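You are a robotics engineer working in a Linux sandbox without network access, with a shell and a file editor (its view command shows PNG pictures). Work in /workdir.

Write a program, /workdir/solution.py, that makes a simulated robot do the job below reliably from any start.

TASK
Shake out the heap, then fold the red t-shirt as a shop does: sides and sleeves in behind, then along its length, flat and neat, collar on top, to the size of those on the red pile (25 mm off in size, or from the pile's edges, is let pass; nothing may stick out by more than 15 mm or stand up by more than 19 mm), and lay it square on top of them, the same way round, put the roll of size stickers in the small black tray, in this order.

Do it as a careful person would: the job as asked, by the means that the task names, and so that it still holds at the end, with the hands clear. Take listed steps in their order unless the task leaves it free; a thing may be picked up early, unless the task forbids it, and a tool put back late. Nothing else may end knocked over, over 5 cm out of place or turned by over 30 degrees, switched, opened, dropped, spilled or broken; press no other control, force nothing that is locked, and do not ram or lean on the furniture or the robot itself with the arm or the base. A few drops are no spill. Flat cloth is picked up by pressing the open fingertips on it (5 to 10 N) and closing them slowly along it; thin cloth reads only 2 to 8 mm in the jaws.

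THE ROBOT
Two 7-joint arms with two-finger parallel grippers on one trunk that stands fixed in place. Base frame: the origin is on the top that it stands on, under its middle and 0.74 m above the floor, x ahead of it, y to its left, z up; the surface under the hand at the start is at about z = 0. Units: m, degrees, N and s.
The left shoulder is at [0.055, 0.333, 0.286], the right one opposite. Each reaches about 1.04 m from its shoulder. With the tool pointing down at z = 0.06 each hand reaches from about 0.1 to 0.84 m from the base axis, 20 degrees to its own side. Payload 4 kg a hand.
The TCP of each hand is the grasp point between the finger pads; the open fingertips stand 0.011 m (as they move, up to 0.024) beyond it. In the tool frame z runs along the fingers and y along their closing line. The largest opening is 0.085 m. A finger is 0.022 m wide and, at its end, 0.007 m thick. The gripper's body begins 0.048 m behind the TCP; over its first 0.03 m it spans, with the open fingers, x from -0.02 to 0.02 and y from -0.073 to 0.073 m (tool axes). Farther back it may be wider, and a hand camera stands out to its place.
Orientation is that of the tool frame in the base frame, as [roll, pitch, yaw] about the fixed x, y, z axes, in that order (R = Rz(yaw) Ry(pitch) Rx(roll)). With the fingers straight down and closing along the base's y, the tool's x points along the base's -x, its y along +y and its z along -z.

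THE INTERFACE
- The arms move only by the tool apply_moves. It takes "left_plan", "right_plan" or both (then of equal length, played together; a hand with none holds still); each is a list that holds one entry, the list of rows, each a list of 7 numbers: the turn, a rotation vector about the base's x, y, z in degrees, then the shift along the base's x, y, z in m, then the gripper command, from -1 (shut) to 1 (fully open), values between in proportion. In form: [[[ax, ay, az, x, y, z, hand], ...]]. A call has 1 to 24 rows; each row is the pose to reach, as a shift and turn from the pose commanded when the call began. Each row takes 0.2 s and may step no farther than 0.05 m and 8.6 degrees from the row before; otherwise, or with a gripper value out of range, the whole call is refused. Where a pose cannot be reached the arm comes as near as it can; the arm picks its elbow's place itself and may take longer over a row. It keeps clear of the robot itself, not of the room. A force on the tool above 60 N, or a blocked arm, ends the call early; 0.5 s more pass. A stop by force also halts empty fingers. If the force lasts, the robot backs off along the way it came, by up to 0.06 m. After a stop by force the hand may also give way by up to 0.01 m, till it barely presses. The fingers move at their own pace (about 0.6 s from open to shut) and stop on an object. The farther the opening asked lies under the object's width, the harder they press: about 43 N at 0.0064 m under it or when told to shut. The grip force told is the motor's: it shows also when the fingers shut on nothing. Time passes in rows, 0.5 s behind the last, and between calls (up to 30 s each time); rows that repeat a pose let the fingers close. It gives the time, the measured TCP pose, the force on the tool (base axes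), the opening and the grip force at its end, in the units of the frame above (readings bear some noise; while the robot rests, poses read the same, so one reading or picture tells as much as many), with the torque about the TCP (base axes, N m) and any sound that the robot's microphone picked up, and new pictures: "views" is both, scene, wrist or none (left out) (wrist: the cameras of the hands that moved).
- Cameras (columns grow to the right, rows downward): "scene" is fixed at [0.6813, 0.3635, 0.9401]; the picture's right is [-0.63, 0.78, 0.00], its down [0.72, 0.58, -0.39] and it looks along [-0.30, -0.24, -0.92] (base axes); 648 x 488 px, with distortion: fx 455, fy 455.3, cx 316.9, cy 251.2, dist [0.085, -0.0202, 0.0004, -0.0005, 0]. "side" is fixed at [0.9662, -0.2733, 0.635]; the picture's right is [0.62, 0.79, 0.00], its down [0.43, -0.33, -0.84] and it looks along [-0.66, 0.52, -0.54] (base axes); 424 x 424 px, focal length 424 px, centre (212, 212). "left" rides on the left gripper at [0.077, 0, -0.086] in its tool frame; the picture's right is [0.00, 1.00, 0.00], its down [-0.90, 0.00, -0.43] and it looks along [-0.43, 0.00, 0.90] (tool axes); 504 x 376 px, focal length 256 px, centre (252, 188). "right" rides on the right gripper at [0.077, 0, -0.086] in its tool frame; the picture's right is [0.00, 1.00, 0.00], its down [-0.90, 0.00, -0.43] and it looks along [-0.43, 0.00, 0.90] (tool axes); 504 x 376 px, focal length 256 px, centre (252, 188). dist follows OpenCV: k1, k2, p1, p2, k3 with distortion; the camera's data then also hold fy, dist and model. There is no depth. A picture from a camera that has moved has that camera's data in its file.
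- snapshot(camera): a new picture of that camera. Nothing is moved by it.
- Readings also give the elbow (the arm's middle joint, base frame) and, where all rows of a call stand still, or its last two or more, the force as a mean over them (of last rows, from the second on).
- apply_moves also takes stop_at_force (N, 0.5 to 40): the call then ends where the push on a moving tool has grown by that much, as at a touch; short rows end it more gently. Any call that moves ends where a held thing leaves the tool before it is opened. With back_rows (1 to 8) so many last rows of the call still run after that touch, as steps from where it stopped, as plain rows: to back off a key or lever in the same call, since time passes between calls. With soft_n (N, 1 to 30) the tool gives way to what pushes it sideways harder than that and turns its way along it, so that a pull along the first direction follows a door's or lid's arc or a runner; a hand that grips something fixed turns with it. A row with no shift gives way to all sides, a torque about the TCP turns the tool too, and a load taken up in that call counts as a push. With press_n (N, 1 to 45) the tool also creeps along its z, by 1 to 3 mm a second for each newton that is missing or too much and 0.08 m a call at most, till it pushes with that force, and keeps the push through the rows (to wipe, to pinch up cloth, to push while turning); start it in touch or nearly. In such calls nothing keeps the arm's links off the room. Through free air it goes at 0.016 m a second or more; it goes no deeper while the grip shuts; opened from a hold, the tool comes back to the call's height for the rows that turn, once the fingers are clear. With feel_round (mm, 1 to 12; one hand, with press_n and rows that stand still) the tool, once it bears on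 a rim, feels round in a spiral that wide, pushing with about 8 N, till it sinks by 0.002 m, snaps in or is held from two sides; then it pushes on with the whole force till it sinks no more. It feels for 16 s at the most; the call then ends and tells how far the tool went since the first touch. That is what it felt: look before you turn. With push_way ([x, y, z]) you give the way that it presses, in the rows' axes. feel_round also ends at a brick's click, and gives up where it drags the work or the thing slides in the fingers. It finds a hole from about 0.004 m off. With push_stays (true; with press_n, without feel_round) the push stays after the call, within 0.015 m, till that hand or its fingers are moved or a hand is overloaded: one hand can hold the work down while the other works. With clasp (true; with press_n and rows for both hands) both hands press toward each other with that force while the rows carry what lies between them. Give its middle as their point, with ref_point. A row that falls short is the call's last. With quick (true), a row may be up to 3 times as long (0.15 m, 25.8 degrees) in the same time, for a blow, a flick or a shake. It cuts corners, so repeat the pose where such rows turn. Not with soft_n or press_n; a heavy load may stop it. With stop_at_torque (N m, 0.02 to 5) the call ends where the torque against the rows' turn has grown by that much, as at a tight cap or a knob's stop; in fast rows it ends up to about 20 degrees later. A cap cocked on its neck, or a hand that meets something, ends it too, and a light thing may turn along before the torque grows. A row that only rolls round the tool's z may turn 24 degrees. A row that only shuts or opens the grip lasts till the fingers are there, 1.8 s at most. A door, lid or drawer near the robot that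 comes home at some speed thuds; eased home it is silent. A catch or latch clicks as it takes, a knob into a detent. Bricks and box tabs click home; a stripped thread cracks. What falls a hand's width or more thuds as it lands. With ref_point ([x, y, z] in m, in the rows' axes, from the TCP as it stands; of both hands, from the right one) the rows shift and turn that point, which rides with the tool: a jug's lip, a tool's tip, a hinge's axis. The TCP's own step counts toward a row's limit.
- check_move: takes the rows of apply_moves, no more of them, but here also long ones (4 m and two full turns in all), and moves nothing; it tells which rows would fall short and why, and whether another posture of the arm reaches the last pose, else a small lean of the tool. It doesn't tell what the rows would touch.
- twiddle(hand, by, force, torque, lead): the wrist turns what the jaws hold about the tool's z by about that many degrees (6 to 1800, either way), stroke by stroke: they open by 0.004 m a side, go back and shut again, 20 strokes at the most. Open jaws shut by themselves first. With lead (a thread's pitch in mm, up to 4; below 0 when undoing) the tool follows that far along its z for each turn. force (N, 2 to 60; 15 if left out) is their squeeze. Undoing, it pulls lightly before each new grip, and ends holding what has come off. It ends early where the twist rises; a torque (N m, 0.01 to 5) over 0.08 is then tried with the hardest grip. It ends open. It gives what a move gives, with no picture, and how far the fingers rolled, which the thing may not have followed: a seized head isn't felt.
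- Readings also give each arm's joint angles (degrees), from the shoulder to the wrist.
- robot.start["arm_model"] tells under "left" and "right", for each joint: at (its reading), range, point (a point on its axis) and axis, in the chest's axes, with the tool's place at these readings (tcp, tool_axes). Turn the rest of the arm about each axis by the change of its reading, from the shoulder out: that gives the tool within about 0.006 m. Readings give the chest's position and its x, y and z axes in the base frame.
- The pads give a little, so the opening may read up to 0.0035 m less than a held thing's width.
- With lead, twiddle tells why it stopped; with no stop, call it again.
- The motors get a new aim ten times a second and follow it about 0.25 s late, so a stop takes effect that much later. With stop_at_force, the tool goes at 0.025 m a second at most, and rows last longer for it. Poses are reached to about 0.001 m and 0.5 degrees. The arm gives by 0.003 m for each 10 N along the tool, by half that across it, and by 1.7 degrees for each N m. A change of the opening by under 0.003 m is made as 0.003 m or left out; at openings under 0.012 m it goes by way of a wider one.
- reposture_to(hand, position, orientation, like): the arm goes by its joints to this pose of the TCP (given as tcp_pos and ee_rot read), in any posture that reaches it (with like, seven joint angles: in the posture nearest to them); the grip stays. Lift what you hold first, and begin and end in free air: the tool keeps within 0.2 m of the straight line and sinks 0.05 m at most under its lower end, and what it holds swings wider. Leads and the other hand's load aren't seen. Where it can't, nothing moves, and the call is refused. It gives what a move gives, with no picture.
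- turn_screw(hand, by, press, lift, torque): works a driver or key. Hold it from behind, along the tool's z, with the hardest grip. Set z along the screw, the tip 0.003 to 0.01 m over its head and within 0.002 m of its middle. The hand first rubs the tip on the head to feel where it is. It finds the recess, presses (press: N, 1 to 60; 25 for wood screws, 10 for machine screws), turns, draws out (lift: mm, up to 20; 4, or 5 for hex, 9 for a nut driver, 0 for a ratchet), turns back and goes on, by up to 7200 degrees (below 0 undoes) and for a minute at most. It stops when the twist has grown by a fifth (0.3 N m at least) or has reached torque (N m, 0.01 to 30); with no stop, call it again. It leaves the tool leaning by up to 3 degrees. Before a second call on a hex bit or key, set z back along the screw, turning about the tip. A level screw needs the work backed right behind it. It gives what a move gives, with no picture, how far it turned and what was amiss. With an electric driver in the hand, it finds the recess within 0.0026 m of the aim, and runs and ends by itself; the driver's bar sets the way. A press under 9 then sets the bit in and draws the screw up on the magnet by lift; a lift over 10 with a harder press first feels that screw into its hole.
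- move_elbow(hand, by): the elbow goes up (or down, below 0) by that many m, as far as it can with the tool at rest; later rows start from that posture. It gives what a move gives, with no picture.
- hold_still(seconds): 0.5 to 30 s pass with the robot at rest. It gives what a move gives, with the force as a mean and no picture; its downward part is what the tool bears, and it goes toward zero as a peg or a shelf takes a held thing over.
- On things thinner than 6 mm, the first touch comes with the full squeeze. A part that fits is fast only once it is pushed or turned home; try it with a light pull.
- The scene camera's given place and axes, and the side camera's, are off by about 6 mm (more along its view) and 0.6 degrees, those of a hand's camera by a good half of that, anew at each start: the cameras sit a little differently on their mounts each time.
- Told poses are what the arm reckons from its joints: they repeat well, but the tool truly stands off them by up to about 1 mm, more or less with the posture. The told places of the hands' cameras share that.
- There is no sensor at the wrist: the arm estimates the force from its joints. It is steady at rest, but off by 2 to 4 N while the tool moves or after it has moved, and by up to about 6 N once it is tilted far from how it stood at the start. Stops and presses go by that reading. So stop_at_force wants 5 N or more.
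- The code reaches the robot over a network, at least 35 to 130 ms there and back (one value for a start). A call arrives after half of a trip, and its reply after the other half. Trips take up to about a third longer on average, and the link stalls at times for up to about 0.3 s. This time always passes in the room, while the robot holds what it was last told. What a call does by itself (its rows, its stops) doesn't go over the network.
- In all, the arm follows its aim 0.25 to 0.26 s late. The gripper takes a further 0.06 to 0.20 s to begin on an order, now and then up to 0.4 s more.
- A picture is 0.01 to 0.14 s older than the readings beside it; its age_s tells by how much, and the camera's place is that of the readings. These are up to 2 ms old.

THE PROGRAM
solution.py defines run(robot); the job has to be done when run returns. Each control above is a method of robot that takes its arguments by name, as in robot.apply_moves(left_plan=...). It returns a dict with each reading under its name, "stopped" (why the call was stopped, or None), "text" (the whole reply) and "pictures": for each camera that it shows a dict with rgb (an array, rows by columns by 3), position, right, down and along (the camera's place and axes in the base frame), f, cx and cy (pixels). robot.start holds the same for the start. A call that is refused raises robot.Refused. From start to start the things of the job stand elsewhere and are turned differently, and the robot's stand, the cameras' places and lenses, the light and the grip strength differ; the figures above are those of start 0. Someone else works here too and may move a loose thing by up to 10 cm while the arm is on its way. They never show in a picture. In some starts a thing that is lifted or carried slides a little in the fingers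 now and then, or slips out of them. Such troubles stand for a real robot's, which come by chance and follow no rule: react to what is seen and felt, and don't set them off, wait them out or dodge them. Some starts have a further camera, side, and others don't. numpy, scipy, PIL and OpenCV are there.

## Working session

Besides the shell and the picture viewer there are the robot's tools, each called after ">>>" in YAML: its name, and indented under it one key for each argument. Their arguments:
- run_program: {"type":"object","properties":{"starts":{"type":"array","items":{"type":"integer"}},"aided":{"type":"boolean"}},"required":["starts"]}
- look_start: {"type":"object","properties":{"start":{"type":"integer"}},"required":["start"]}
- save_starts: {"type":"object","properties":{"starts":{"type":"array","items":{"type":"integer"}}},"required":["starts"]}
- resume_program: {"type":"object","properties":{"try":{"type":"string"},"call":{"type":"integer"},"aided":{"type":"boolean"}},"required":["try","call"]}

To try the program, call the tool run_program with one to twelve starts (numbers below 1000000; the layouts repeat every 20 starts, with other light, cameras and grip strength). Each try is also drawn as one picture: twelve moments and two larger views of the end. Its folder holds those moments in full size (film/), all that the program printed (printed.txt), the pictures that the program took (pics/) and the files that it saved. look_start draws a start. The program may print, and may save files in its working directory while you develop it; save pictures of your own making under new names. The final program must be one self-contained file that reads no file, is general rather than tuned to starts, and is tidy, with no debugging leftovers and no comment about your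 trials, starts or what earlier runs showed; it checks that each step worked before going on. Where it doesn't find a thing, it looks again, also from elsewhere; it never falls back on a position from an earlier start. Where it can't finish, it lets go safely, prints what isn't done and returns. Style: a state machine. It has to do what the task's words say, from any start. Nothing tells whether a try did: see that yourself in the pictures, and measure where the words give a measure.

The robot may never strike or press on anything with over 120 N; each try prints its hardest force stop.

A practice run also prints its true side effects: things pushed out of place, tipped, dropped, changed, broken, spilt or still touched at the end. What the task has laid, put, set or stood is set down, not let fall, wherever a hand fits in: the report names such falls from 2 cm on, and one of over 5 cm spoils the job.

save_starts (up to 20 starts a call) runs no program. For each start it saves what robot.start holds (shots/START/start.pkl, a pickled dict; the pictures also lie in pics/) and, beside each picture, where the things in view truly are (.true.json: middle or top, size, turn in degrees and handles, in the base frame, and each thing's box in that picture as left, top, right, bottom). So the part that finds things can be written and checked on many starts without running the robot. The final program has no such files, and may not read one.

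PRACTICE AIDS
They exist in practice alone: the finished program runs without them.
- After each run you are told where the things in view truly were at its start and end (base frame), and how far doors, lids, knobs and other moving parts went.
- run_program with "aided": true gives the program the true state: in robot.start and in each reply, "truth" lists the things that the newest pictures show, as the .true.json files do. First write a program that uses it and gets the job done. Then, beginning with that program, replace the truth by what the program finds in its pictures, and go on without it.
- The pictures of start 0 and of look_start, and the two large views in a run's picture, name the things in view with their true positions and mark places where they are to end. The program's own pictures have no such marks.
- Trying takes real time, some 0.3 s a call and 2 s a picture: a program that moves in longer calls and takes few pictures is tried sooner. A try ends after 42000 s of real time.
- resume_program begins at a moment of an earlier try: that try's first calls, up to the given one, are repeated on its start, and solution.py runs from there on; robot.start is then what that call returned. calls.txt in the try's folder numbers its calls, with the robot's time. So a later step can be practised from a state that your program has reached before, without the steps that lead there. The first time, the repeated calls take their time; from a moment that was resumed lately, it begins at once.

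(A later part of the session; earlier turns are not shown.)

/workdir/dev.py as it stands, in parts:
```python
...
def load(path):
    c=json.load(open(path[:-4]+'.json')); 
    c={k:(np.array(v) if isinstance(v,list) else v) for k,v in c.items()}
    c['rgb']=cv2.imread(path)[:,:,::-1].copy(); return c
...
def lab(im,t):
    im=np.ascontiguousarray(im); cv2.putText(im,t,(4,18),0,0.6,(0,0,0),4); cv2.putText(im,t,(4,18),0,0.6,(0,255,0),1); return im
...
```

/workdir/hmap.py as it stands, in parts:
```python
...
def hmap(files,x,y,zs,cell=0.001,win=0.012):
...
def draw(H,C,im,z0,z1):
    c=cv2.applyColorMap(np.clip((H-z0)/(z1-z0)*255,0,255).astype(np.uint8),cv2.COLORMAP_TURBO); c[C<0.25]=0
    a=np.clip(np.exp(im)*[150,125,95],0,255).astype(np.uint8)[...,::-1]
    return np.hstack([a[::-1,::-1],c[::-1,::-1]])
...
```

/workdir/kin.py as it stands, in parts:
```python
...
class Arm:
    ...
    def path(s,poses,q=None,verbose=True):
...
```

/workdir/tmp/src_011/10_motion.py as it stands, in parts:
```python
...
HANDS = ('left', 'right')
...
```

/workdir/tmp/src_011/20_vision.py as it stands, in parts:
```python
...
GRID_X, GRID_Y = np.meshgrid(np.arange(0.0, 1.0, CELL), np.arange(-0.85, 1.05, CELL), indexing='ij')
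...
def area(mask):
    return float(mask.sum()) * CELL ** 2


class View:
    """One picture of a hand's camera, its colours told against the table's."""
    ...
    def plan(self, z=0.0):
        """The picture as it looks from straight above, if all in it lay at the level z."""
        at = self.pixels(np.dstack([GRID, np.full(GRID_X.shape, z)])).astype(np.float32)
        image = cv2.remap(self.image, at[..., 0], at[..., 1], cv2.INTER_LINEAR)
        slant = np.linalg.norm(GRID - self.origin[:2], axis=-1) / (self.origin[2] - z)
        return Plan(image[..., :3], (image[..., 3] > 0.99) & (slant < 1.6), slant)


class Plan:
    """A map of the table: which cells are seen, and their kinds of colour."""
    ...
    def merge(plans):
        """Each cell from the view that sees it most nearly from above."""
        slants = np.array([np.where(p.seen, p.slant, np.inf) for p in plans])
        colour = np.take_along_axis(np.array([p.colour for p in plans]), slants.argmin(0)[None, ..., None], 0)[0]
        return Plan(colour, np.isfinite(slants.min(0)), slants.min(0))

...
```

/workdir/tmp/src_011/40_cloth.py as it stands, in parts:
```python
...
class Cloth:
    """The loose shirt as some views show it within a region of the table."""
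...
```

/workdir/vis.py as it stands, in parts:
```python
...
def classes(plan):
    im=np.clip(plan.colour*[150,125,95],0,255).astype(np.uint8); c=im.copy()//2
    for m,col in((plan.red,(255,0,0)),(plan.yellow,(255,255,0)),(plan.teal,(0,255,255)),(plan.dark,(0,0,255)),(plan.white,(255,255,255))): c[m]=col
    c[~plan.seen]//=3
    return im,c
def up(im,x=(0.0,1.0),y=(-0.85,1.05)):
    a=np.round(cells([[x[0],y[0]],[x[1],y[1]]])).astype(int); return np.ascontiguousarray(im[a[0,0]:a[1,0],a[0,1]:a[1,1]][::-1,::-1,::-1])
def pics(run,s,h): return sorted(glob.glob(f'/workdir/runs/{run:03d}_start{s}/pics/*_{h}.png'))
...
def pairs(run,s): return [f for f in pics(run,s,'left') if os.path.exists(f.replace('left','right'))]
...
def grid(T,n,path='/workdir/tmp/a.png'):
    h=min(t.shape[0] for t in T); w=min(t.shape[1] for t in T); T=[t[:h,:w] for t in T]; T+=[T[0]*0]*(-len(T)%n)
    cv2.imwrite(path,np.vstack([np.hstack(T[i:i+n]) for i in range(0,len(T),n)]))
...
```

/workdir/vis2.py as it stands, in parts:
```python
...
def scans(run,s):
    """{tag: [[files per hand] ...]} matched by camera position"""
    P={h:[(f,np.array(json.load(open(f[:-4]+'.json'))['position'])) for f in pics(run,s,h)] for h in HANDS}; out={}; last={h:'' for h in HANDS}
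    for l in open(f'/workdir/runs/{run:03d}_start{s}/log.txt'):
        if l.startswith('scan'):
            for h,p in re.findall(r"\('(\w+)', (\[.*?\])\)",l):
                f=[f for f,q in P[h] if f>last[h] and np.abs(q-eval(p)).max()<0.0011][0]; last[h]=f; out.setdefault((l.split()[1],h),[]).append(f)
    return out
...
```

```bash
cd /workdir && sed -n '/== fold_length/,/== stack/p' runs/011_start14/log.txt | cut -c1-330| grep -v '^scan'; cat > hm2.py <<'E'
from vis2 import *
from hmap import hmap, draw
run,what=int(sys.argv[1]),sys.argv[2]; T=[]
for s in map(int,sys.argv[3:]):
    S=scans(run,s); F=S[what,'right' if what=='stack' else 'left'][:3]; p=load(F[1])['position']; z0=0.039 if what=='stack' else 0
    x,y=((p[0]-0.2,p[0]+0.2),(p[1]-0.18,p[1]+0.18)) if what=='stack' else ((p[0]-0.18,p[0]+0.18),(p[1]-0.2,p[1]+0.2))
    H,C,im=hmap([F[0],F[2]],x,y,np.arange(z0-0.01,z0+0.052,0.002),cell=0.0013,win=0.008)
    T.append(lab(draw(H,C,im,z0-0.005,z0+0.045),str(s)))
grid(T,2)
E
time python3 hm2.py 11 packet 0 1 3 9
```

```text
== fold_length
sides in t=251.3 real=10477 ('l', [0.348, 0.296, 0.42], [0.0, 1.2, 1.0], 0.0853, -27) ('r', [0.356, -0.183, 0.42], [-1.3, 0.5, 1.9], 0.0853, 3) 
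     [[0.278, 0.398, 0.017], [0.393, 0.372, 0.017], [0.284, -0.154, 0.022], [0.403, -0.135, 0.013]] neck [0.355, -0.273, 0.003] top 0.034 open 0.51
strip [0.35, 0.051] 89.729 0.677 0.274 top [0.331, 0.341, 0.329, 0.325, 0.325, 0.327, 0.331, 0.319] near [0.14, 0.138, 0.134, 0.131, 0.134, 0.137, 0.137, 0.138, 0.143] far [0.126, 0.13, 0.132, 0.135, 0.137, 0.139, 0.139, 0.138, 0.14]
edge grips ('left', [0.454, -0.272], 179, [6.0, -0.0]) ('right', [0.232, -0.258], -181, [-14.0, 0.0]) 0.052
pinched t=265.8 real=10696 ('l', [0.454, -0.248, 0.005], [0.9, 0.0, 7.2], 0.0036, -19) ('r', [0.232, -0.231, 0.006], [0.1, -2.3, 8.5], 0.0036, 9) 
     [[0.278, 0.398, 0.017], [0.393, 0.372, 0.017], [0.285, -0.156, 0.022], [0.404, -0.139, 0.013]] neck [0.356, -0.248, 0.026] top 0.034 open 0.49
held at {'left': array([ 0.04130872, -0.11109599]), 'right': array([0.05495038, 0.1113085 ])} fold 0.369 drag 0.19 neck [0.343, -0.288] hem [0.351, 0.389]
dragged t=269.7 real=11002 ('l', [0.452, -0.465, 0.064], [1.2, 1.9, 1.1], 0.0036, -26) ('r', [0.23, -0.451, 0.068], [1.3, 1.0, 0.1], 0.0031, 24) 
     [[0.271, 0.176, 0.018], [0.386, 0.151, 0.017], [0.284, -0.368, 0.067], [0.398, -0.359, 0.049]] neck [0.353, -0.462, 0.083] top 0.09 open 0.48
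hem corner [0.488, 0.196] [0.478, 0.171]
turned over t=277.1 real=11429 ('l', [0.45, 0.198, 0.018], [1.8, -1.4, 3.0], 0.0036, -22) ('r', [0.227, 0.184, 0.019], [0.7, -2.2, 3.0], 0.0031, -21) 
     [[0.269, 0.201, 0.015], [0.389, 0.177, 0.014], [0.334, 0.021, 0.012], [0.387, 0.095, 0.014]] neck [0.351, 0.188, 0.038] top 0.048 open 0.26
let go t=279.4 real=11545 ('l', [0.449, 0.218, 0.088], [2.1, 0.3, 0.7], 0.0296, -28) ('r', [0.227, 0.204, 0.088], [0.1, 1.7, -0.2], 0.0304, -23) 
     [[0.271, 0.202, 0.013], [0.387, 0.175, 0.013], [0.334, 0.021, 0.011], [0.387, 0.095, 0.015]] neck [0.348, 0.221, 0.002] top 0.046 open 0.27
patting t=282.2 real=11638 ('l', [0.451, 0.198, 0.009], [1.5, 0.8, 3.2], 0.0156, -21) ('r', [0.227, 0.184, 0.011], [0.5, 0.4, 4.0], 0.0164, -20) 
     [[0.268, 0.204, 0.009], [0.387, 0.175, 0.013], [0.334, 0.021, 0.011], [0.387, 0.095, 0.015]] neck [0.348, 0.222, 0.002] top 0.046 open 0.27
patted t=283.3 real=11679 ('l', [0.45, 0.199, 0.059], [1.9, 1.1, 1.1], 0.0156, -25) ('r', [0.227, 0.184, 0.059], [1.4, 1.0, 0.6], 0.0164, -21) 
     [[0.269, 0.203, 0.011], [0.387, 0.175, 0.013], [0.334, 0.021, 0.011], [0.387, 0.095, 0.015]] neck [0.348, 0.222, 0.002] top 0.046 open 0.27
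== stack
real	0m43.709s
user	0m43.715s
sys	0m0.156s
```

View /workdir/tmp/a.png

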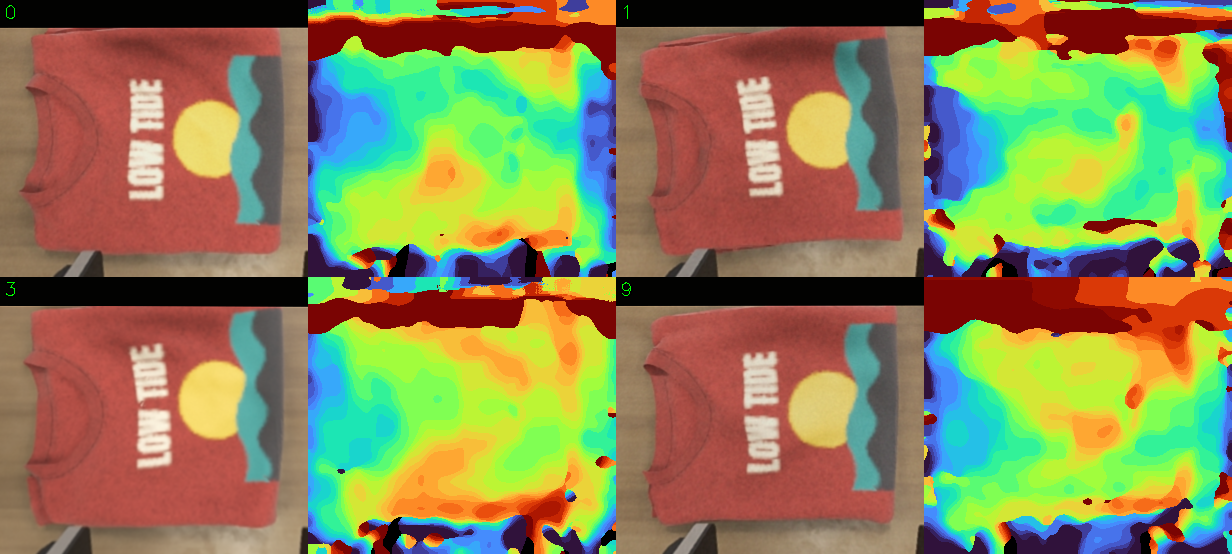

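```bash
cd /workdir && grep -l 'held thing left' runs/*/log.txt | while read f; do echo $f; grep -A1 'held thing left' $f | grep -o '^[a-z ]* t=[0-9.]*\|t=[0-9.]* stopped in row [0-9]* ([a-z]* hand)' | tr '\n' ';'; echo; done; grep -h 'roll grip' -B1 runs/011_*/log.txt | grep -v '^--' | cut -c1-90 | paste - - | cut -c1-130; ls runs/011_start0 runs/011_start0/film; tail -12 runs/011_start0/calls.txt | cut -c1-200
```

```text
runs/007_start9/log.txt
t=155.9 stopped in row 4 (left hand);hung t=158.8;
runs/011_start12/log.txt
t=50.5 stopped in row 3 (left hand);
runs/011_start5/log.txt
t=58.6 stopped in row 8 (left hand);t=249.0 stopped in row 4 (right hand);dragged t=249.0;
     [[0.399, -0.018, 0.009], [0.502, 0.017, 0.001], [0.408, -0.112, 0.008], [0.419, 0.059	roll grip 20.6
     [[0.331, -0.457, 0.043], [0.348, -0.307, 0.049], [0.512, -0.422, 0.045], [0.526, -0.4	roll grip 1.2
     [[0.601, 0.078, 0.009], [0.498, 0.043, 0.001], [0.592, 0.172, 0.008], [0.581, 0.001, 	roll grip 20.2
     [[0.384, -0.369, 0.041], [0.413, -0.219, 0.049], [0.54, -0.357, 0.044], [0.529, -0.28	roll grip 20.2
     [[0.551, -0.072, 0.009], [0.448, -0.107, 0.001], [0.542, 0.022, 0.008], [0.531, -0.14	roll grip 17.7
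     [[0.241, -0.505, 0.042], [0.264, -0.377, 0.052], [0.425, -0.461, 0.044], [0.405, -0.4	roll grip 17.9
     [[0.501, -0.022, 0.009], [0.398, -0.057, 0.001], [0.492, 0.072, 0.008], [0.481, -0.09	roll grip 3.4
     [[0.501, -0.022, 0.009], [0.398, -0.057, 0.001], [0.492, 0.072, 0.008], [0.481, -0.09	roll grip 18.5
     [[0.274, -0.544, 0.046], [0.285, -0.397, 0.052], [0.444, -0.474, 0.044], [0.471, -0.4	roll grip 18.3
     [[0.501, -0.122, 0.009], [0.398, -0.157, 0.001], [0.492, -0.028, 0.008], [0.481, -0.1	roll grip 19.6
     [[0.228, -0.525, 0.049], [0.272, -0.395, 0.051], [0.418, -0.454, 0.044], [0.371, -0.4	roll grip 19.3
     [[0.349, -0.068, 0.009], [0.452, -0.033, 0.001], [0.358, -0.162, 0.008], [0.369, 0.00	roll grip 18.3
     [[0.214, -0.506, 0.044], [0.239, -0.373, 0.057], [0.418, -0.457, 0.044], [0.415, -0.3	roll grip 18.4
     [[0.299, -0.018, 0.009], [0.402, 0.017, 0.001], [0.308, -0.112, 0.008], [0.319, 0.059	roll grip 17.7
     [[0.197, -0.551, 0.045], [0.207, -0.42, 0.049], [0.374, -0.525, 0.045], [0.37, -0.427	roll grip 2.4
     [[0.399, -0.018, 0.009], [0.502, 0.017, 0.001], [0.408, -0.112, 0.008], [0.419, 0.059	roll grip 18.4
     [[0.324, -0.516, 0.043], [0.355, -0.367, 0.052], [0.508, -0.415, 0.045], [0.535, -0.3	roll grip 17.4
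     [[0.501, -0.122, 0.009], [0.398, -0.157, 0.001], [0.492, -0.028, 0.008], [0.481, -0.1	roll grip 19.3
     [[0.399, 0.182, 0.009], [0.502, 0.217, 0.001], [0.408, 0.088, 0.008], [0.419, 0.259, 	roll grip 11.3
     [[0.601, -0.022, 0.009], [0.498, -0.057, 0.001], [0.592, 0.072, 0.008], [0.581, -0.09	roll grip 17.1
     [[0.277, -0.476, 0.051], [0.34, -0.307, 0.049], [0.461, -0.471, 0.044], [0.517, -0.39	roll grip 17.5
     [[0.399, 0.082, 0.009], [0.502, 0.117, 0.001], [0.408, -0.012, 0.008], [0.419, 0.159,	roll grip 18.4
     [[0.399, -0.393, 0.042], [0.423, -0.289, 0.049], [0.565, -0.288, 0.044], [0.536, -0.2	roll grip 18.0
runs/011_start0:
calls.txt
film
film.png
log.txt
pics
printed.txt
solution.py
states.txt

runs/011_start0/film:
00_0s.png
01_30s.png
02_49s.png
03_74s.png
04_96s.png
05_122s.png
06_145s.png
07_187s.png
08_225s.png
09_268s.png
10_292s.png
11_350s.png
122 321.8 s apply_moves
123 323.6 s apply_moves
124 327.2 s apply_moves
125 330.6 s apply_moves
126 333.7 s apply_moves
127 335.2 s apply_moves
128 337.6 s apply_moves
129 339.5 s apply_moves
130 343.7 s apply_moves
131 346.6 s apply_moves
132 347.6 s apply_moves
133 350.4 s apply_moves
```

```bash
cd /workdir && grep -h '^roll t=' runs/011_*/log.txt | cut -c1-100; ls runs/011_start0/pics | tail -8; ls runs/011_start18/pics | tail -12; python3 -c "
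import cv2,glob,numpy as np
R=[]
for s in (0,18):
    F=sorted(glob.glob(f'runs/011_start{s}/pics/*_left.png'))[-2:]+sorted(glob.glob(f'runs/011_start{s}/film/*.png'))[-1:]
    R.append(np.hstack([cv2.resize(cv2.imread(f),(504,376)) for f in F]))
cv2.imwrite('tmp/a.png',np.vstack(R))"
```

```text
roll t=34.3 real=109 ('l', [0.648, 0.331, 0.003], [-1.1, 0.5, -0.3], 0.052, -32) ('r', [0.462, -0.34
roll t=343.7 real=11760 ('l', [0.728, 0.54, 0.007], [-2.1, -0.8, 4.6], 0.0516, -66) ('r', [0.401, -0
roll t=32.0 real=98 ('l', [0.675, 0.437, 0.003], [0.7, 0.0, 0.2], 0.0515, -26) ('r', [0.488, -0.259,
roll t=344.1 real=12095 ('l', [0.725, 0.644, 0.002], [0.9, -0.4, -0.1], 0.0515, -52) ('r', [0.4, -0.
roll t=33.9 real=110 ('l', [0.644, 0.26, 0.004], [0.3, -0.9, -0.4], 0.0508, -30) ('r', [0.377, -0.40
roll t=355.6 real=12710 ('l', [0.681, 0.491, 0.003], [-0.2, -0.9, 0.7], 0.0508, -66) ('r', [0.401, -
roll t=49.0 real=172 ('l', [0.58, 0.313, 0.006], [-0.6, -1.9, 6.5], 0.0517, -27) ('r', [0.408, -0.39
roll t=68.7 real=246 ('l', [0.601, 0.388, 0.003], [-0.2, -0.2, 0.6], 0.0521, -26) ('r', [0.408, -0.3
roll t=392.9 real=11932 ('l', [0.625, 0.541, 0.003], [-0.9, -0.5, 0.0], 0.0521, -51) ('r', [0.4, -0.
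roll t=36.7 real=116 ('l', [0.522, 0.314, 0.004], [1.1, 0.9, 1.3], 0.0515, -30) ('r', [0.36, -0.395,
roll t=391.2 real=13532 ('l', [0.633, 0.445, 0.004], [1.1, 1.4, 4.1], 0.0515, -62) ('r', [0.4, -0.4,
roll t=33.1 real=104 ('l', [0.608, 0.279, 0.003], [-1.7, 0.8, -1.7], 0.0517, -32) ('r', [0.378, -0.3
roll t=351.1 real=11888 ('l', [0.676, 0.486, 0.002], [-1.3, -1.0, -0.4], 0.0511, -46) ('r', [0.399, 
roll t=28.9 real=91 ('l', [0.55, 0.307, 0.004], [-1.0, 0.0, -1.0], 0.0508, -8) ('r', [0.351, -0.389,
roll t=388.8 real=12787 ('l', [0.626, 0.544, 0.005], [-1.7, 0.8, 5.3], 0.0536, -20) ('r', [0.4, -0.3
roll t=33.8 real=110 ('l', [0.641, 0.339, 0.003], [-2.1, 0.1, 2.0], 0.0504, -23) ('r', [0.463, -0.34
roll t=364.9 real=12260 ('l', [0.728, 0.542, 0.003], [-1.0, -1.2, 0.8], 0.0504, -62) ('r', [0.4, -0.
roll t=34.4 real=105 ('l', [0.598, 0.218, 0.003], [0.5, 0.6, 0.6], 0.0504, -29) ('r', [0.339, -0.408
roll t=46.8 real=170 ('l', [0.696, 0.503, 0.006], [0.2, -0.9, 7.5], 0.0722, -22) ('r', [0.454, -0.17
roll t=34.0 real=109 ('l', [0.66, 0.315, 0.004], [0.2, 0.2, 3.3], 0.0516, -29) ('r', [0.456, -0.355,
roll t=343.3 real=12288 ('l', [0.734, 0.537, 0.003], [0.3, -0.3, 0.4], 0.0513, -46) ('r', [0.4, -0.4
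roll t=31.6 real=96 ('l', [0.692, 0.424, 0.003], [1.3, 0.2, -1.5], 0.0521, -25) ('r', [0.48, -0.248,
roll t=345.5 real=12074 ('l', [0.734, 0.644, 0.004], [-0.6, -0.4, -1.2], 0.0521, -51) ('r', [0.401, 
155_left.json
155_left.png
160_left.json
160_left.png
161_left.json
161_left.png
162_left.json
162_left.png
159_right.json
159_right.png
161_left.json
161_left.png
162_left.json
162_left.png
167_left.json
167_left.png
168_left.json
168_left.png
169_left.json
169_left.png
```

View /workdir/tmp/a.png

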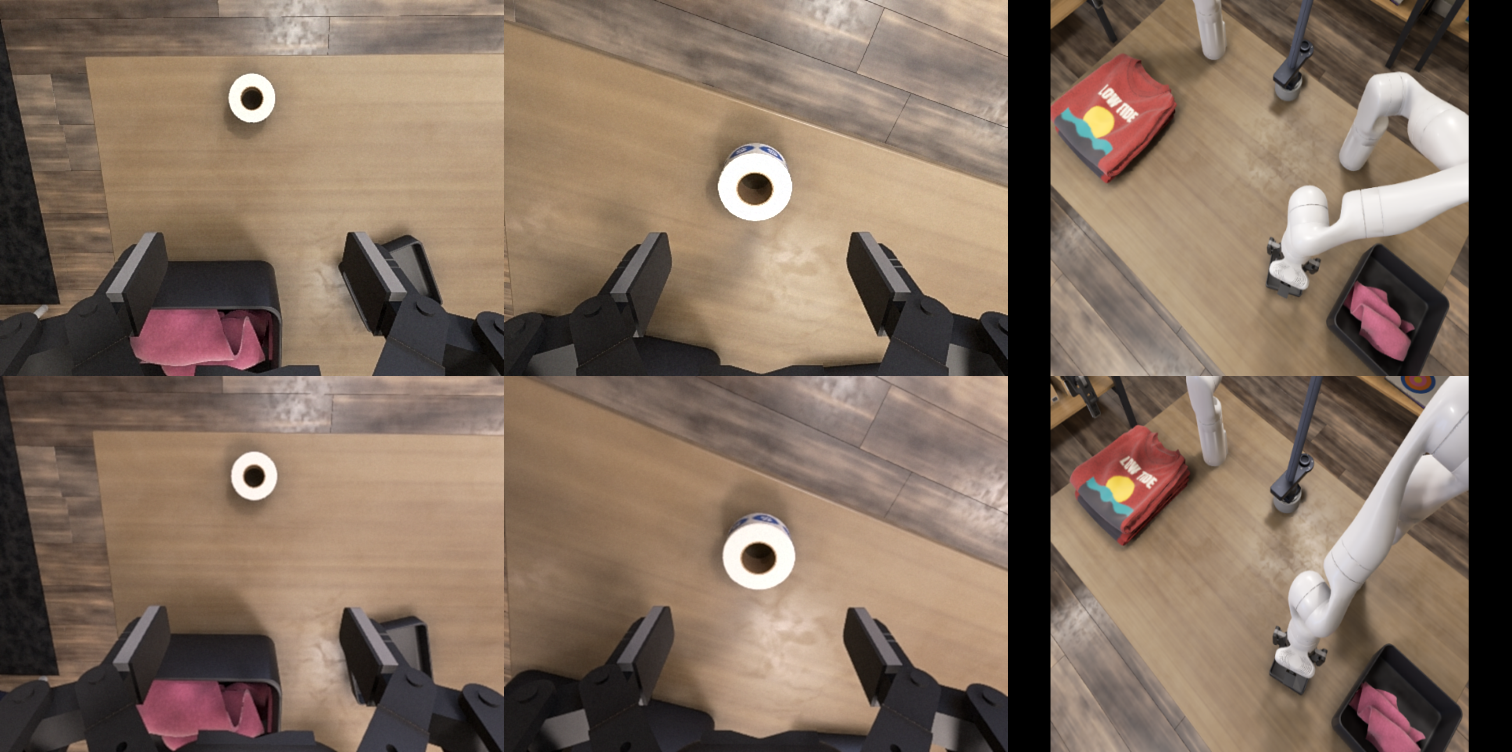

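```bash
cd /workdir && python3 vis2.py 11 strip && python3 - <<'E'
import json
V=json.load(open('tmp/variants_011.json'))
for k in sorted(V,key=int): print(k,V[k])
E
```

```text
0 {'sweep': 0.016, 'farwipe': 0.03, 'shwipe': 0.03}
1 {'hemdepth': 0.048, 'corner': 0.055, 'cuff': 0.008, 'pat': 1, 'spread': 0.012, 'tilt': 14}
3 {'hemdepth': 0.04, 'hemtilt': 11, 'sweep': 0.013, 'pat': 1, 'shtilt': 8, 'bite': 0.04, 'spread': 0.012}
4 {'hemdepth': 0.048, 'corner': 0.055, 'hemtilt': 4, 'cuff': 0.008, 'farwipe': 0.03, 'spread': 0.0, 'taut': 0.022}
5 {'hemdepth': 0.04, 'corner': 0.07, 'sweep': 0.016, 'pat': 1, 'shdepth': 0.042, 'shwipe': 0.03, 'behind': 0.026}
6 {'hemdepth': 0.04, 'fromhem': 0.04, 'cuff': 0.008, 'sweep': 0.016, 'fardepth': 0.03, 'shin': 0.018, 'spread': 0.012, 'beyond': 0.055}
9 {'hemdepth': 0.044, 'hemtilt': 7, 'cuff': 0.012, 'farwipe': 0.03, 'pat': 1, 'shin': 0.018, 'shwipe': 0.03, 'tilt': 6}
11 {'hemdepth': 0.035, 'corner': 0.04, 'cuff': 0.008, 'fardepth': 0.02, 'taut': 0.022, 'spread': 0.01, 'bite': 0.028}
12 {'hemdepth': 0.04, 'corner': 0.04, 'sweep': 0.013, 'shwipe': 0.03, 'shdepth': 0.03, 'shin': 0.018, 'beyond': 0.055, 'tilt': 14}
14 {'hemdepth': 0.035, 'cuff': 0.012, 'pat': 1, 'taken': 0.045, 'shtilt': 0, 'spread': 0.016}
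15 {'hemdepth': 0.044, 'corner': 0.06, 'hemtilt': 4, 'sweep': 0.016, 'farwipe': 0.03, 'pat': 1, 'shwipe': 0.03, 'spread': 0.01, 'behind': 0.026}
18 {'hemdepth': 0.04, 'fromhem': 0.032, 'taut': 0.028, 'cuff': 0.008, 'farwipe': 0.02, 'shwipe': 0.02, 'bite': 0.028, 'tilt': 6}
```

View /workdir/tmp/a.png

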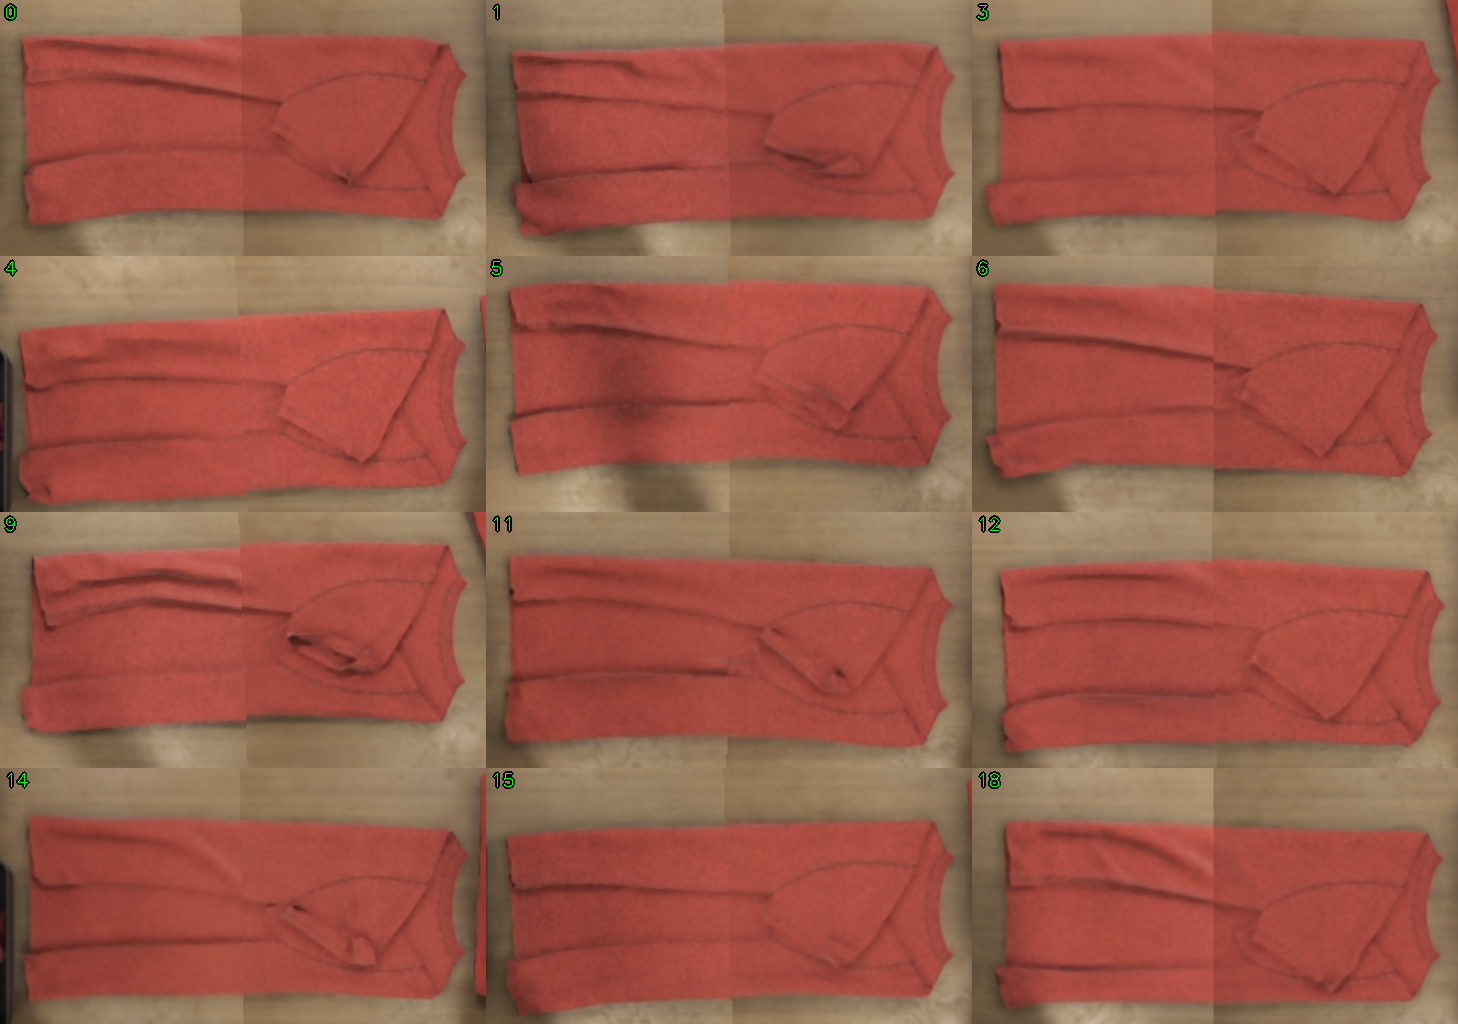

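```bash
cd /workdir && cat mk.sh build.sh; sed -n 1,200p mock.py | cut -c1-220; grep -h 'diagonal fit\|^lobes\|^stretched' runs/011_*/log.txt | cut -c1-150 | sort | awk 'NR%2==0'
```

```text
#!/bin/bash
cd /workdir; ./build.sh; cd tmp; python ../mock.py 14 12 15 3 > m1.txt 2>&1 & cd /workdir/tmp/b; python ../../mock.py 5 9 4 0 > ../m2.txt 2>&1; wait; cat ../m1.txt ../m2.txt | sed -E 's/survey 0; find_things 2; clear_roll 4; //; s/array//g; s/\{.roll.*//' | tr '\n' ' ' | sed 's/start /\nstart /g'; echo
#!/bin/bash
cd /workdir
python - <<'PY' > tmp/variants.py
import pickle,json
V=json.load(open('/workdir/variants.json'))
print('\nVARIANTS =',{round(pickle.load(open(f'/workdir/shots/{n}/start.pkl','rb'))['left_tcp_pos'][0],4):v for n,v in V.items()})
PY
cat src/10_motion.py src/dbg.py src/[2-9]*.py tmp/variants.py > solution.py
"""Kinematic robot + cartoon pictures: the shirt is drawn where the program expects it."""
import sys,warnings; sys.path.insert(0,'/workdir'); warnings.simplefilter('ignore')
from fake import *
import cv2, solution as P
from solution import along,normal,Box,above
OFF={0:(0,0),3:(0,0),1:(0,.1),9:(0,.1),4:(-.1,-.1),14:(-.1,-.1),5:(0,.2),11:(-.05,-.05),15:(-.05,-.05),12:(-.1,0),18:(-.1,0),6:(0,0)}
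PILE={0:(.486,-.401,0),1:(.536,-.311,-3),3:(.481,-.4,11),4:(.342,-.465,4),5:(.521,-.22,2),6:(.468,-.411,-10),9:(.539,-.297,15),11:(.385,-.465,-5),12:(.409,-.453,2),14:(.366,-.446,-2),15:(.384,-.437,4),18:(.353,-.446,5)}
RED=(175,55,55); circ=lambda c,r:[np.array(c)+r*along(a) for a in range(0,360,15)]
def sym(h): return h+[(d,-e) for d,e in h[::-1]]
def shirt(f,half,z,front):
    out=[([f.at(*p) for p in half],z,RED)]
    if front:
        R=lambda a,b,w:[f.at(d,e) for d,e in((a,-w),(a,w),(b,w),(b,-w))]
        out+=[(R(.155,.19,.08),z,(235,235,235)),(circ(f.at(.252,0),.048),z,(240,215,60)),(R(.29,.315,.105),z,(60,160,170)),(R(.315,.35,.105),z,(70,70,82))]
    return out
class Mock(Fake):
    def __init__(s,n):
        super().__init__(n); T={t['name']:t for t in s.truth}; s.o=np.array(OFF[n]); s.n=n; s.att=None
        s.obj={'roll':np.array(T['roll of size stickers']['centre'][:2]),'tray':np.array(T['small black tray']['centre'][:2])}; s.ty=T['small black tray']['yaw']; s.heap=np.array(T['red t-shirt']['centre'][:2]); s.tip=np
    def scene(s):
        F={}; f=sys._getframe()
        while f: F.setdefault(f.f_code.co_name,f.f_locals); f=f.f_back
        x,y,a=PILE[s.n]; w=along(a); L=[]; job=F['run'].get('job')
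        short=lambda d:sym(P.NECK+[(.03,.138),(d,.138)]); full=P.NECK+[P.SEAM,P.CUFF_TOP,P.CUFF_LOW,P.ARMPIT,P.HEM]
        if {'fold_near','fold_far'}&set(F) and not 'over' in F.get('fold_far',{}): s.fr=job.frame
        if 'shake' in F:
            if 'end' in F['shake']: t=F['shake']['top'][:2]; L+=[([t,t+[.06,-.12],t+[.03,-.4],t+[-.08,-.4],t+[-.06,-.1]],0,RED)]
        elif 'take_shoulder' in F: L+=shirt(job.guess,sym(full)[:11]+[(P.HEM[0],-P.HEM[1])][:0] if 0 else [p for p in sym(full) if p not in(P.HEM,P.ARMPIT,P.CUFF_LOW)],0,1)
        elif 'fold_near' in F or 'fold_far' in F:
            if hasattr(s,'fr'): L+=shirt(s.fr,short(.672)[:6]+sym(full)[9:],0,0)
        elif 'fold_length' in F: L+=shirt(s.fr,short(.672),0,0)
        elif 'stack' in F: L+=shirt(Box(job.packet.at(-.18,0),job.packet.way,0,0),short(.36),.01,1)
        elif not({'inspect','return_tray','stow_roll','spread'}&set(F)): d=P.unit(s.tip-s.heap); L+=[(circ(s.heap,.1),0,RED),([s.tip,s.heap+.06*normal(d),s.heap-.06*normal(d)],0,RED)]
        L+=shirt(Box(np.array([x,y])-.176*w,w,0,0),short(.352),.039,1)
        L+=[(Box(s.obj['tray'],along(s.ty),.11,.11).corners(),.022,(45,45,48)),(circ(s.obj['roll'],.026),.028,(240,240,240)),(circ(s.obj['roll'],.012),.028,(50,40,30))]
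        return L+[(Box(s.o+[.395,.62],along(0),.22,.24).corners(),.1,(35,35,38))]
    def picture(s,h):
        x,R,_,_=s.arm[h].fk(s.q[h]); o=x+R@[.077,0,-.086]; A=np.array([[0,1,0],[-.9024,0,-.431],[-.431,0,.9024]])@R.T
        v,u=np.indices((376,504)); d=np.dstack([(u-252)/256,(v-188)/256,u*0+1])@A; G=o+d*(-o[2]/np.minimum(d[...,2:],-1e-3))
        im=np.where((G[...,:1]<.78+s.o[0]),(160,130,95),(100,90,80)).astype(np.uint8).copy()
        for pts,z,c in s.scene():
            pts=np.array(pts); pts=np.vstack([np.linspace(a,b,8) for a,b in zip(pts,np.roll(pts,-1,0))]); q=(np.c_[pts,np.full(len(pts),z)]-o)@A.T; q=q[q[:,2]>.02]
            if len(q)>2: cv2.fillPoly(im,[np.round((q[:,:2]/q[:,2:]*256+[252,188])*8).astype(np.int32)],c,cv2.LINE_AA,3)
        return dict(rgb=im,position=o,right=A[0],down=A[1],along=A[2],f=256,cx=252,cy=188)
    def rep(s):
        d=super().rep()
        for h,a in s.arm.items(): d[h+'_elbow']=a.fk(s.q[h])[2][3].tolist()
        d['left_gripper_force']=20; d['truth']=[]; d['pictures']={}
        return d
    def apply_moves(s,views=None,**kw):
        tcp=lambda:s.arm['left'].fk(s.q['left'])[0]; a=tcp(); s.t+=5*('press_n' in kw); d=super().apply_moves(**kw); b=tcp()
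        if s.att and s.w['left']>(.055 if s.att=='roll' else .01): s.att=None
        elif s.att: s.obj[s.att]=s.obj[s.att]+(b-a)[:2]
        elif b[2]<.04 and 'press_n' not in kw:
            if .04<s.w['left']<.05 and np.linalg.norm(b[:2]-s.obj['roll'])<.02: s.att='roll'
            elif s.w['left']<.005 and np.linalg.norm(b[:2]-s.obj['tray'])<.07: s.att='tray'
        if views: d['pictures']={h:s.picture(h) for h in s.arm if views=='both' or kw.get(h+'_plan')}; s.last=d['pictures']
        return d
if __name__=='__main__':
    import builtins
    for n in map(int,sys.argv[1:]):
        m=Mock(n); print('start',n); P.VARIANT.clear()
        P.log=lambda *a,o=P.log:(o(*a),a[0]=='==' and print(a[1],m.ncall,end='; '))
        P.run(m); print('\ntime',round(m.t),'calls',m.ncall,{k:np.round(v,3) for k,v in m.obj.items()}); P.log=P.log.__kwdefaults__['o']
        for h,p in m.last.items(): cv2.imwrite(f'/workdir/tmp/mock_{h}.png',p['rgb'][:,:,::-1])
diagonal fit [0.45, -0.317] 136.675 0.003
diagonal fit [0.464, -0.294] 135.899 0.003
diagonal fit [0.471, -0.184] 136.083 0.003
diagonal fit [0.484, -0.267] 135.884 0.004
diagonal fit [0.503, -0.245] 134.571 0.003
diagonal fit [0.535, -0.115] 138.473 0.003
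lobes [0.135, 0.121, 0.118]
lobes [0.136, 0.123, 0.121]
lobes [0.137, 0.123, 0.121]
lobes [0.138, 0.12, 0.118]
lobes [0.138, 0.124, 0.123]
lobes [0.139, 0.126, 0.123]
stretched t=102.0 real=1917 ('l', [0.658, 0.362, 0.6], [0.3, -1.8, -2.8], 0.004, -53) ('r', [0.657, -0.382, 0.601], [0.1, 1.8, -1.5], 0.0044, -9) 
stretched t=104.7 real=1910 ('l', [0.655, 0.457, 0.6], [-0.2, -3.3, 0.7], 0.004, -24) ('r', [0.655, -0.289, 0.6], [-0.2, 2.5, -1.0], 0.0043, -43) 
stretched t=105.4 real=2457 ('l', [0.555, 0.331, 0.6], [-2.0, -1.0, -2.3], 0.0036, -63) ('r', [0.556, -0.415, 0.6], [-2.4, 2.6, -0.3], 0.0048, -8) 
stretched t=109.3 real=2119 ('l', [0.658, 0.392, 0.6], [-1.2, -1.9, -0.8], 0.0036, -62) ('r', [0.657, -0.352, 0.601], [-0.1, -0.9, -2.7], 0.0048, -11)
stretched t=121.2 real=2078 ('l', [0.661, 0.549, 0.6], [-1.8, -1.6, 1.4], 0.0043, -47) ('r', [0.661, -0.195, 0.6], [-2.6, 2.5, -2.5], 0.0035, -27) 
stretched t=97.6 real=1688 ('l', [0.662, 0.379, 0.6], [-1.3, -1.4, 0.1], 0.0043, -46) ('r', [0.662, -0.365, 0.6], [0.6, -0.6, -0.2], 0.0043, -62) 
```

```bash
cd /workdir && cat vis.py | cut -c1-200; ls runs/011_start0/pics/*.png | sed 's/.*\///;s/.png//' | tr '\n' ' ' | cut -c1-900
```

```text
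import sys,time,re,ast,warnings; warnings.simplefilter('ignore')
from dev import *
for f in sorted(glob.glob('/workdir/src/[1-4]*.py')): exec(open(f).read())
def classes(plan):
    im=np.clip(plan.colour*[150,125,95],0,255).astype(np.uint8); c=im.copy()//2
    for m,col in((plan.red,(255,0,0)),(plan.yellow,(255,255,0)),(plan.teal,(0,255,255)),(plan.dark,(0,0,255)),(plan.white,(255,255,255))): c[m]=col
    c[~plan.seen]//=3
    return im,c
def up(im,x=(0.0,1.0),y=(-0.85,1.05)):
    a=np.round(cells([[x[0],y[0]],[x[1],y[1]]])).astype(int); return np.ascontiguousarray(im[a[0,0]:a[1,0],a[0,1]:a[1,1]][::-1,::-1,::-1])
def pics(run,s,h): return sorted(glob.glob(f'/workdir/runs/{run:03d}_start{s}/pics/*_{h}.png'))
def pair(run,s,k,x=(0.1,0.85),y=None,z=0.005):
    """merged top view of the k-th reply that has both hand cameras"""
    F=[f for f in pics(run,s,'left') if os.path.exists(f.replace('left','right'))]
    P=Plan.merge([View(load(F[k].replace('left',h)),0.085).plan(z) for h in HANDS]); c=(load(F[k])['position'][1]+load(F[k].replace('left','right'))['position'][1])/2
    return lab(up(classes(P)[0],x,y or (c-0.44,c+0.44)),f'{s} {F[k][-12:-9]}')
def pairs(run,s): return [f for f in pics(run,s,'left') if os.path.exists(f.replace('left','right'))]
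def stage(run,s):
    """pictures by stage: near folded, sides in, turned over (scene), packet, over pile, on pile, stacked"""
    out={}; F=pairs(run,s); P={f:(load(f),load(f.replace('left','right'))) for f in F}
    looks=[f for f in F[4:] if all(0.5<p['position'][2]<0.56 for p in P[f]) and int(f[-12:-9])>55 and not os.path.exists(f.replace('left','scene'))]
    sc=[f for f in F if os.path.exists(f.replace('left','scene')) and int(f[-12:-9])>55]
    before=[f for f in looks if not sc or f<sc[0]]
    if before: out['near']=before[0]
    if len(before)>1: out['strip']=before[-1]
    if sc: out['turned']=sc[0]; out['packet']=[f for f in F if f>sc[0]][0]
    if len(sc)>2: out['over'],out['on']=sc[-2:]; out['stacked']=[f for f in F if f>sc[-1]][0]
    return out
def top(f,hands,z,x,y,k=2,name=''):
    P=Plan.merge([View(load(f.replace('left',h)),0.085).plan(z) for h in hands])
    return lab(cv2.resize(up(classes(P)[0],x,y),None,fx=k,fy=k),name)
def grid(T,n,path='/workdir/tmp/a.png'):
    h=min(t.shape[0] for t in T); w=min(t.shape[1] for t in T); T=[t[:h,:w] for t in T]; T+=[T[0]*0]*(-len(T)%n)
    cv2.imwrite(path,np.vstack([np.hstack(T[i:i+n]) for i in range(0,len(T),n)]))
def runs(run): return sorted(int(d.split('start')[1]) for d in glob.glob(f'/workdir/runs/{run:03d}_start*'))
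000_left 000_right 000_scene 000_side 005_left 005_right 006_left 006_right 010_left 012_left 018_left 020_left 026_left 026_right 027_left 027_right 028_left 028_right 031_right 041_left 043_left 055_right 058_right 070_left 081_left 081_right 084_left 084_right 103_left 103_right 105_left 105_right 106_left 106_right 107_left 107_right 114_left 114_right 115_left 115_right 115_scene 117_left 117_right 118_left 119_left 120_left 132_left 132_right 132_scene 133_left 133_right 133_scene 134_left 134_right 134_scene 137_left 137_right 140_right 141_right 142_right 149_left 149_right 150_right 151_right 152_right 154_left 155_left 160_left 161_left 162_left 
```

```bash
cd /workdir && grep -A1 '^laid t' runs/011_start{0,1,4}/log.txt | cut -c1-160 | grep laid; python3 - <<'E'
from vis import *
T=[]
for s in (0,1,4):
    F=pics(11,s,'right'); P=pairs(11,s); 
    f=[f for f in F if not os.path.exists(f.replace('right','left'))][1]
    pl=View(load(f),0.085).plan(0.003); T.append(lab(cv2.resize(up(classes(pl)[0],(0.05,0.85),(-0.5,0.5)),None,fx=1.25,fy=1.25),str(s)))
    c=Cloth([View(load(f),0.085)],(GRID_X>0.125)&(GRID_Y>-0.2)); print(area(c.plan.teal&c.mask))
for s in (0,1,4):
    f=pairs(11,s)[3]; print(f); T.append(lab(cv2.resize(up(classes(Plan.merge([View(load(f.replace('left',h)),0.085).plan(0.02) for h in HANDS]))[0],(0.05,0.85),(-0.5,0.5)),None,fx=1.25,fy=1.25),str(s)))
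grid(T,3)
E
```

```text
runs/011_start0/log.txt:laid t=109.3 real=2304 ('l', [0.259, 0.364, 0.039], [-0.1, -0.7, 0.2], 0.004, -39) ('r', [0.255, -0.373, 0.064], [0.3, -1.2, 0.4], 0.004
runs/011_start1/log.txt:laid t=111.5 real=2268 ('l', [0.256, 0.458, 0.03], [0.8, -0.6, -1.1], 0.004, -14) ('r', [0.259, -0.28, 0.051], [0.4, 1.8, 0.5], 0.004, -
runs/011_start4/log.txt:laid t=108.5 real=2234 ('l', [0.239, 0.313, 0.042], [-0.5, 0.7, 1.1], 0.004, -28) ('r', [0.239, -0.423, 0.062], [-0.9, 1.7, -0.7], 0.004
0.0026000000000000003
0.0016
0.00158125
/workdir/runs/011_start0/pics/026_left.png
/workdir/runs/011_start1/pics/024_left.png
/workdir/runs/011_start4/pics/026_left.png
```

View /workdir/tmp/a.png

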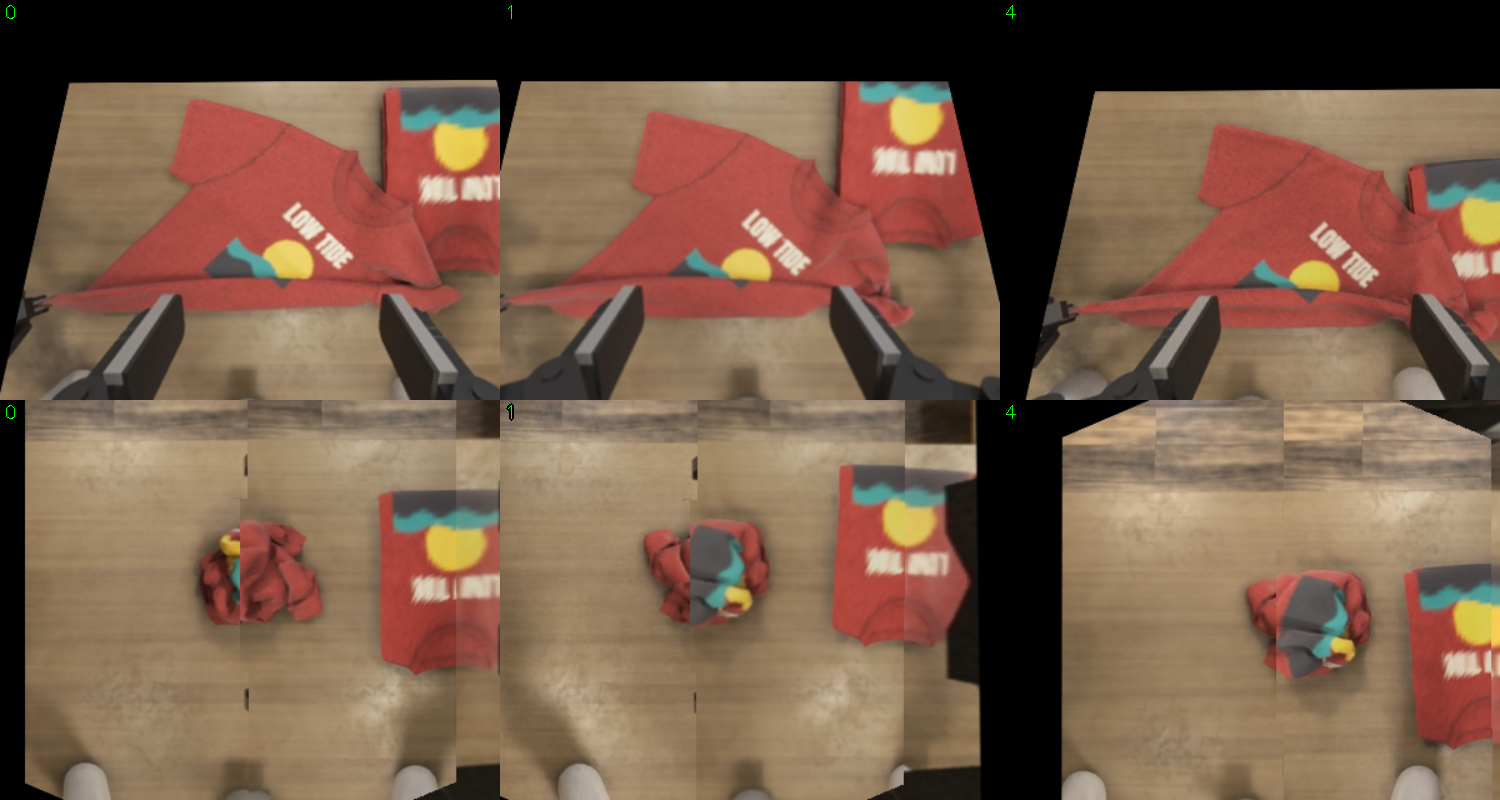

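```bash
cd /workdir && python3 vis2.py 11 stack && for s in 0 1 3 6 9 11 12 14 15 18; do echo -n "$s: "; sed -n '/== stack/,/== inspect/p' runs/011_start$s/log.txt | grep '^pinched\|^peeled\|^on the pile' | sed -E "s/ t=.*\('l', \[[^]]*\], \[[^]]*\], ([0-9.]*),.*\('r', \[[^]]*\], \[[^]]*\], ([0-9.]*),.*/ \1 \2/" | tr '\n' ';'; echo; done
```

```text
0: pinched 0.0072 0.004;pinched 0.0072 0.0076;peeled 0.0064 0.0068;on the pile 0.0064 0.0064;
1: pinched 0.0079 0.0073;peeled 0.0073 0.0069;on the pile 0.0063 0.0063;
3: pinched 0.0076 0.0067;peeled 0.0067 0.0065;on the pile 0.0067 0.006;
6: pinched 0.0067 0.0041;pinched 0.0067 0.0059;peeled 0.0065 0.0057;on the pile 0.0049 0.0057;
9: pinched 0.0072 0.0077;peeled 0.0055 0.0067;on the pile 0.0055 0.0065;
11: pinched 0.0048 0.0044;pinched 0.0048 0.0076;peeled 0.0044 0.0068;on the pile 0.004 0.0064;
12: pinched 0.0076 0.0071;peeled 0.0067 0.0063;on the pile 0.0063 0.0061;
14: pinched 0.0039 0.0081;pinched 0.0039 0.0081;pinched 0.006 0.0081;peeled 0.0047 0.0073;on the pile 0.0047 0.0073;
15: pinched 0.0068 0.0047;peeled 0.0068 0.0044;on the pile 0.0065 0.0044;
18: pinched 0.0028 0.0032;pinched 0.006 0.0064;peeled 0.0024 0.006;on the pile 0.0024 0.006;
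```

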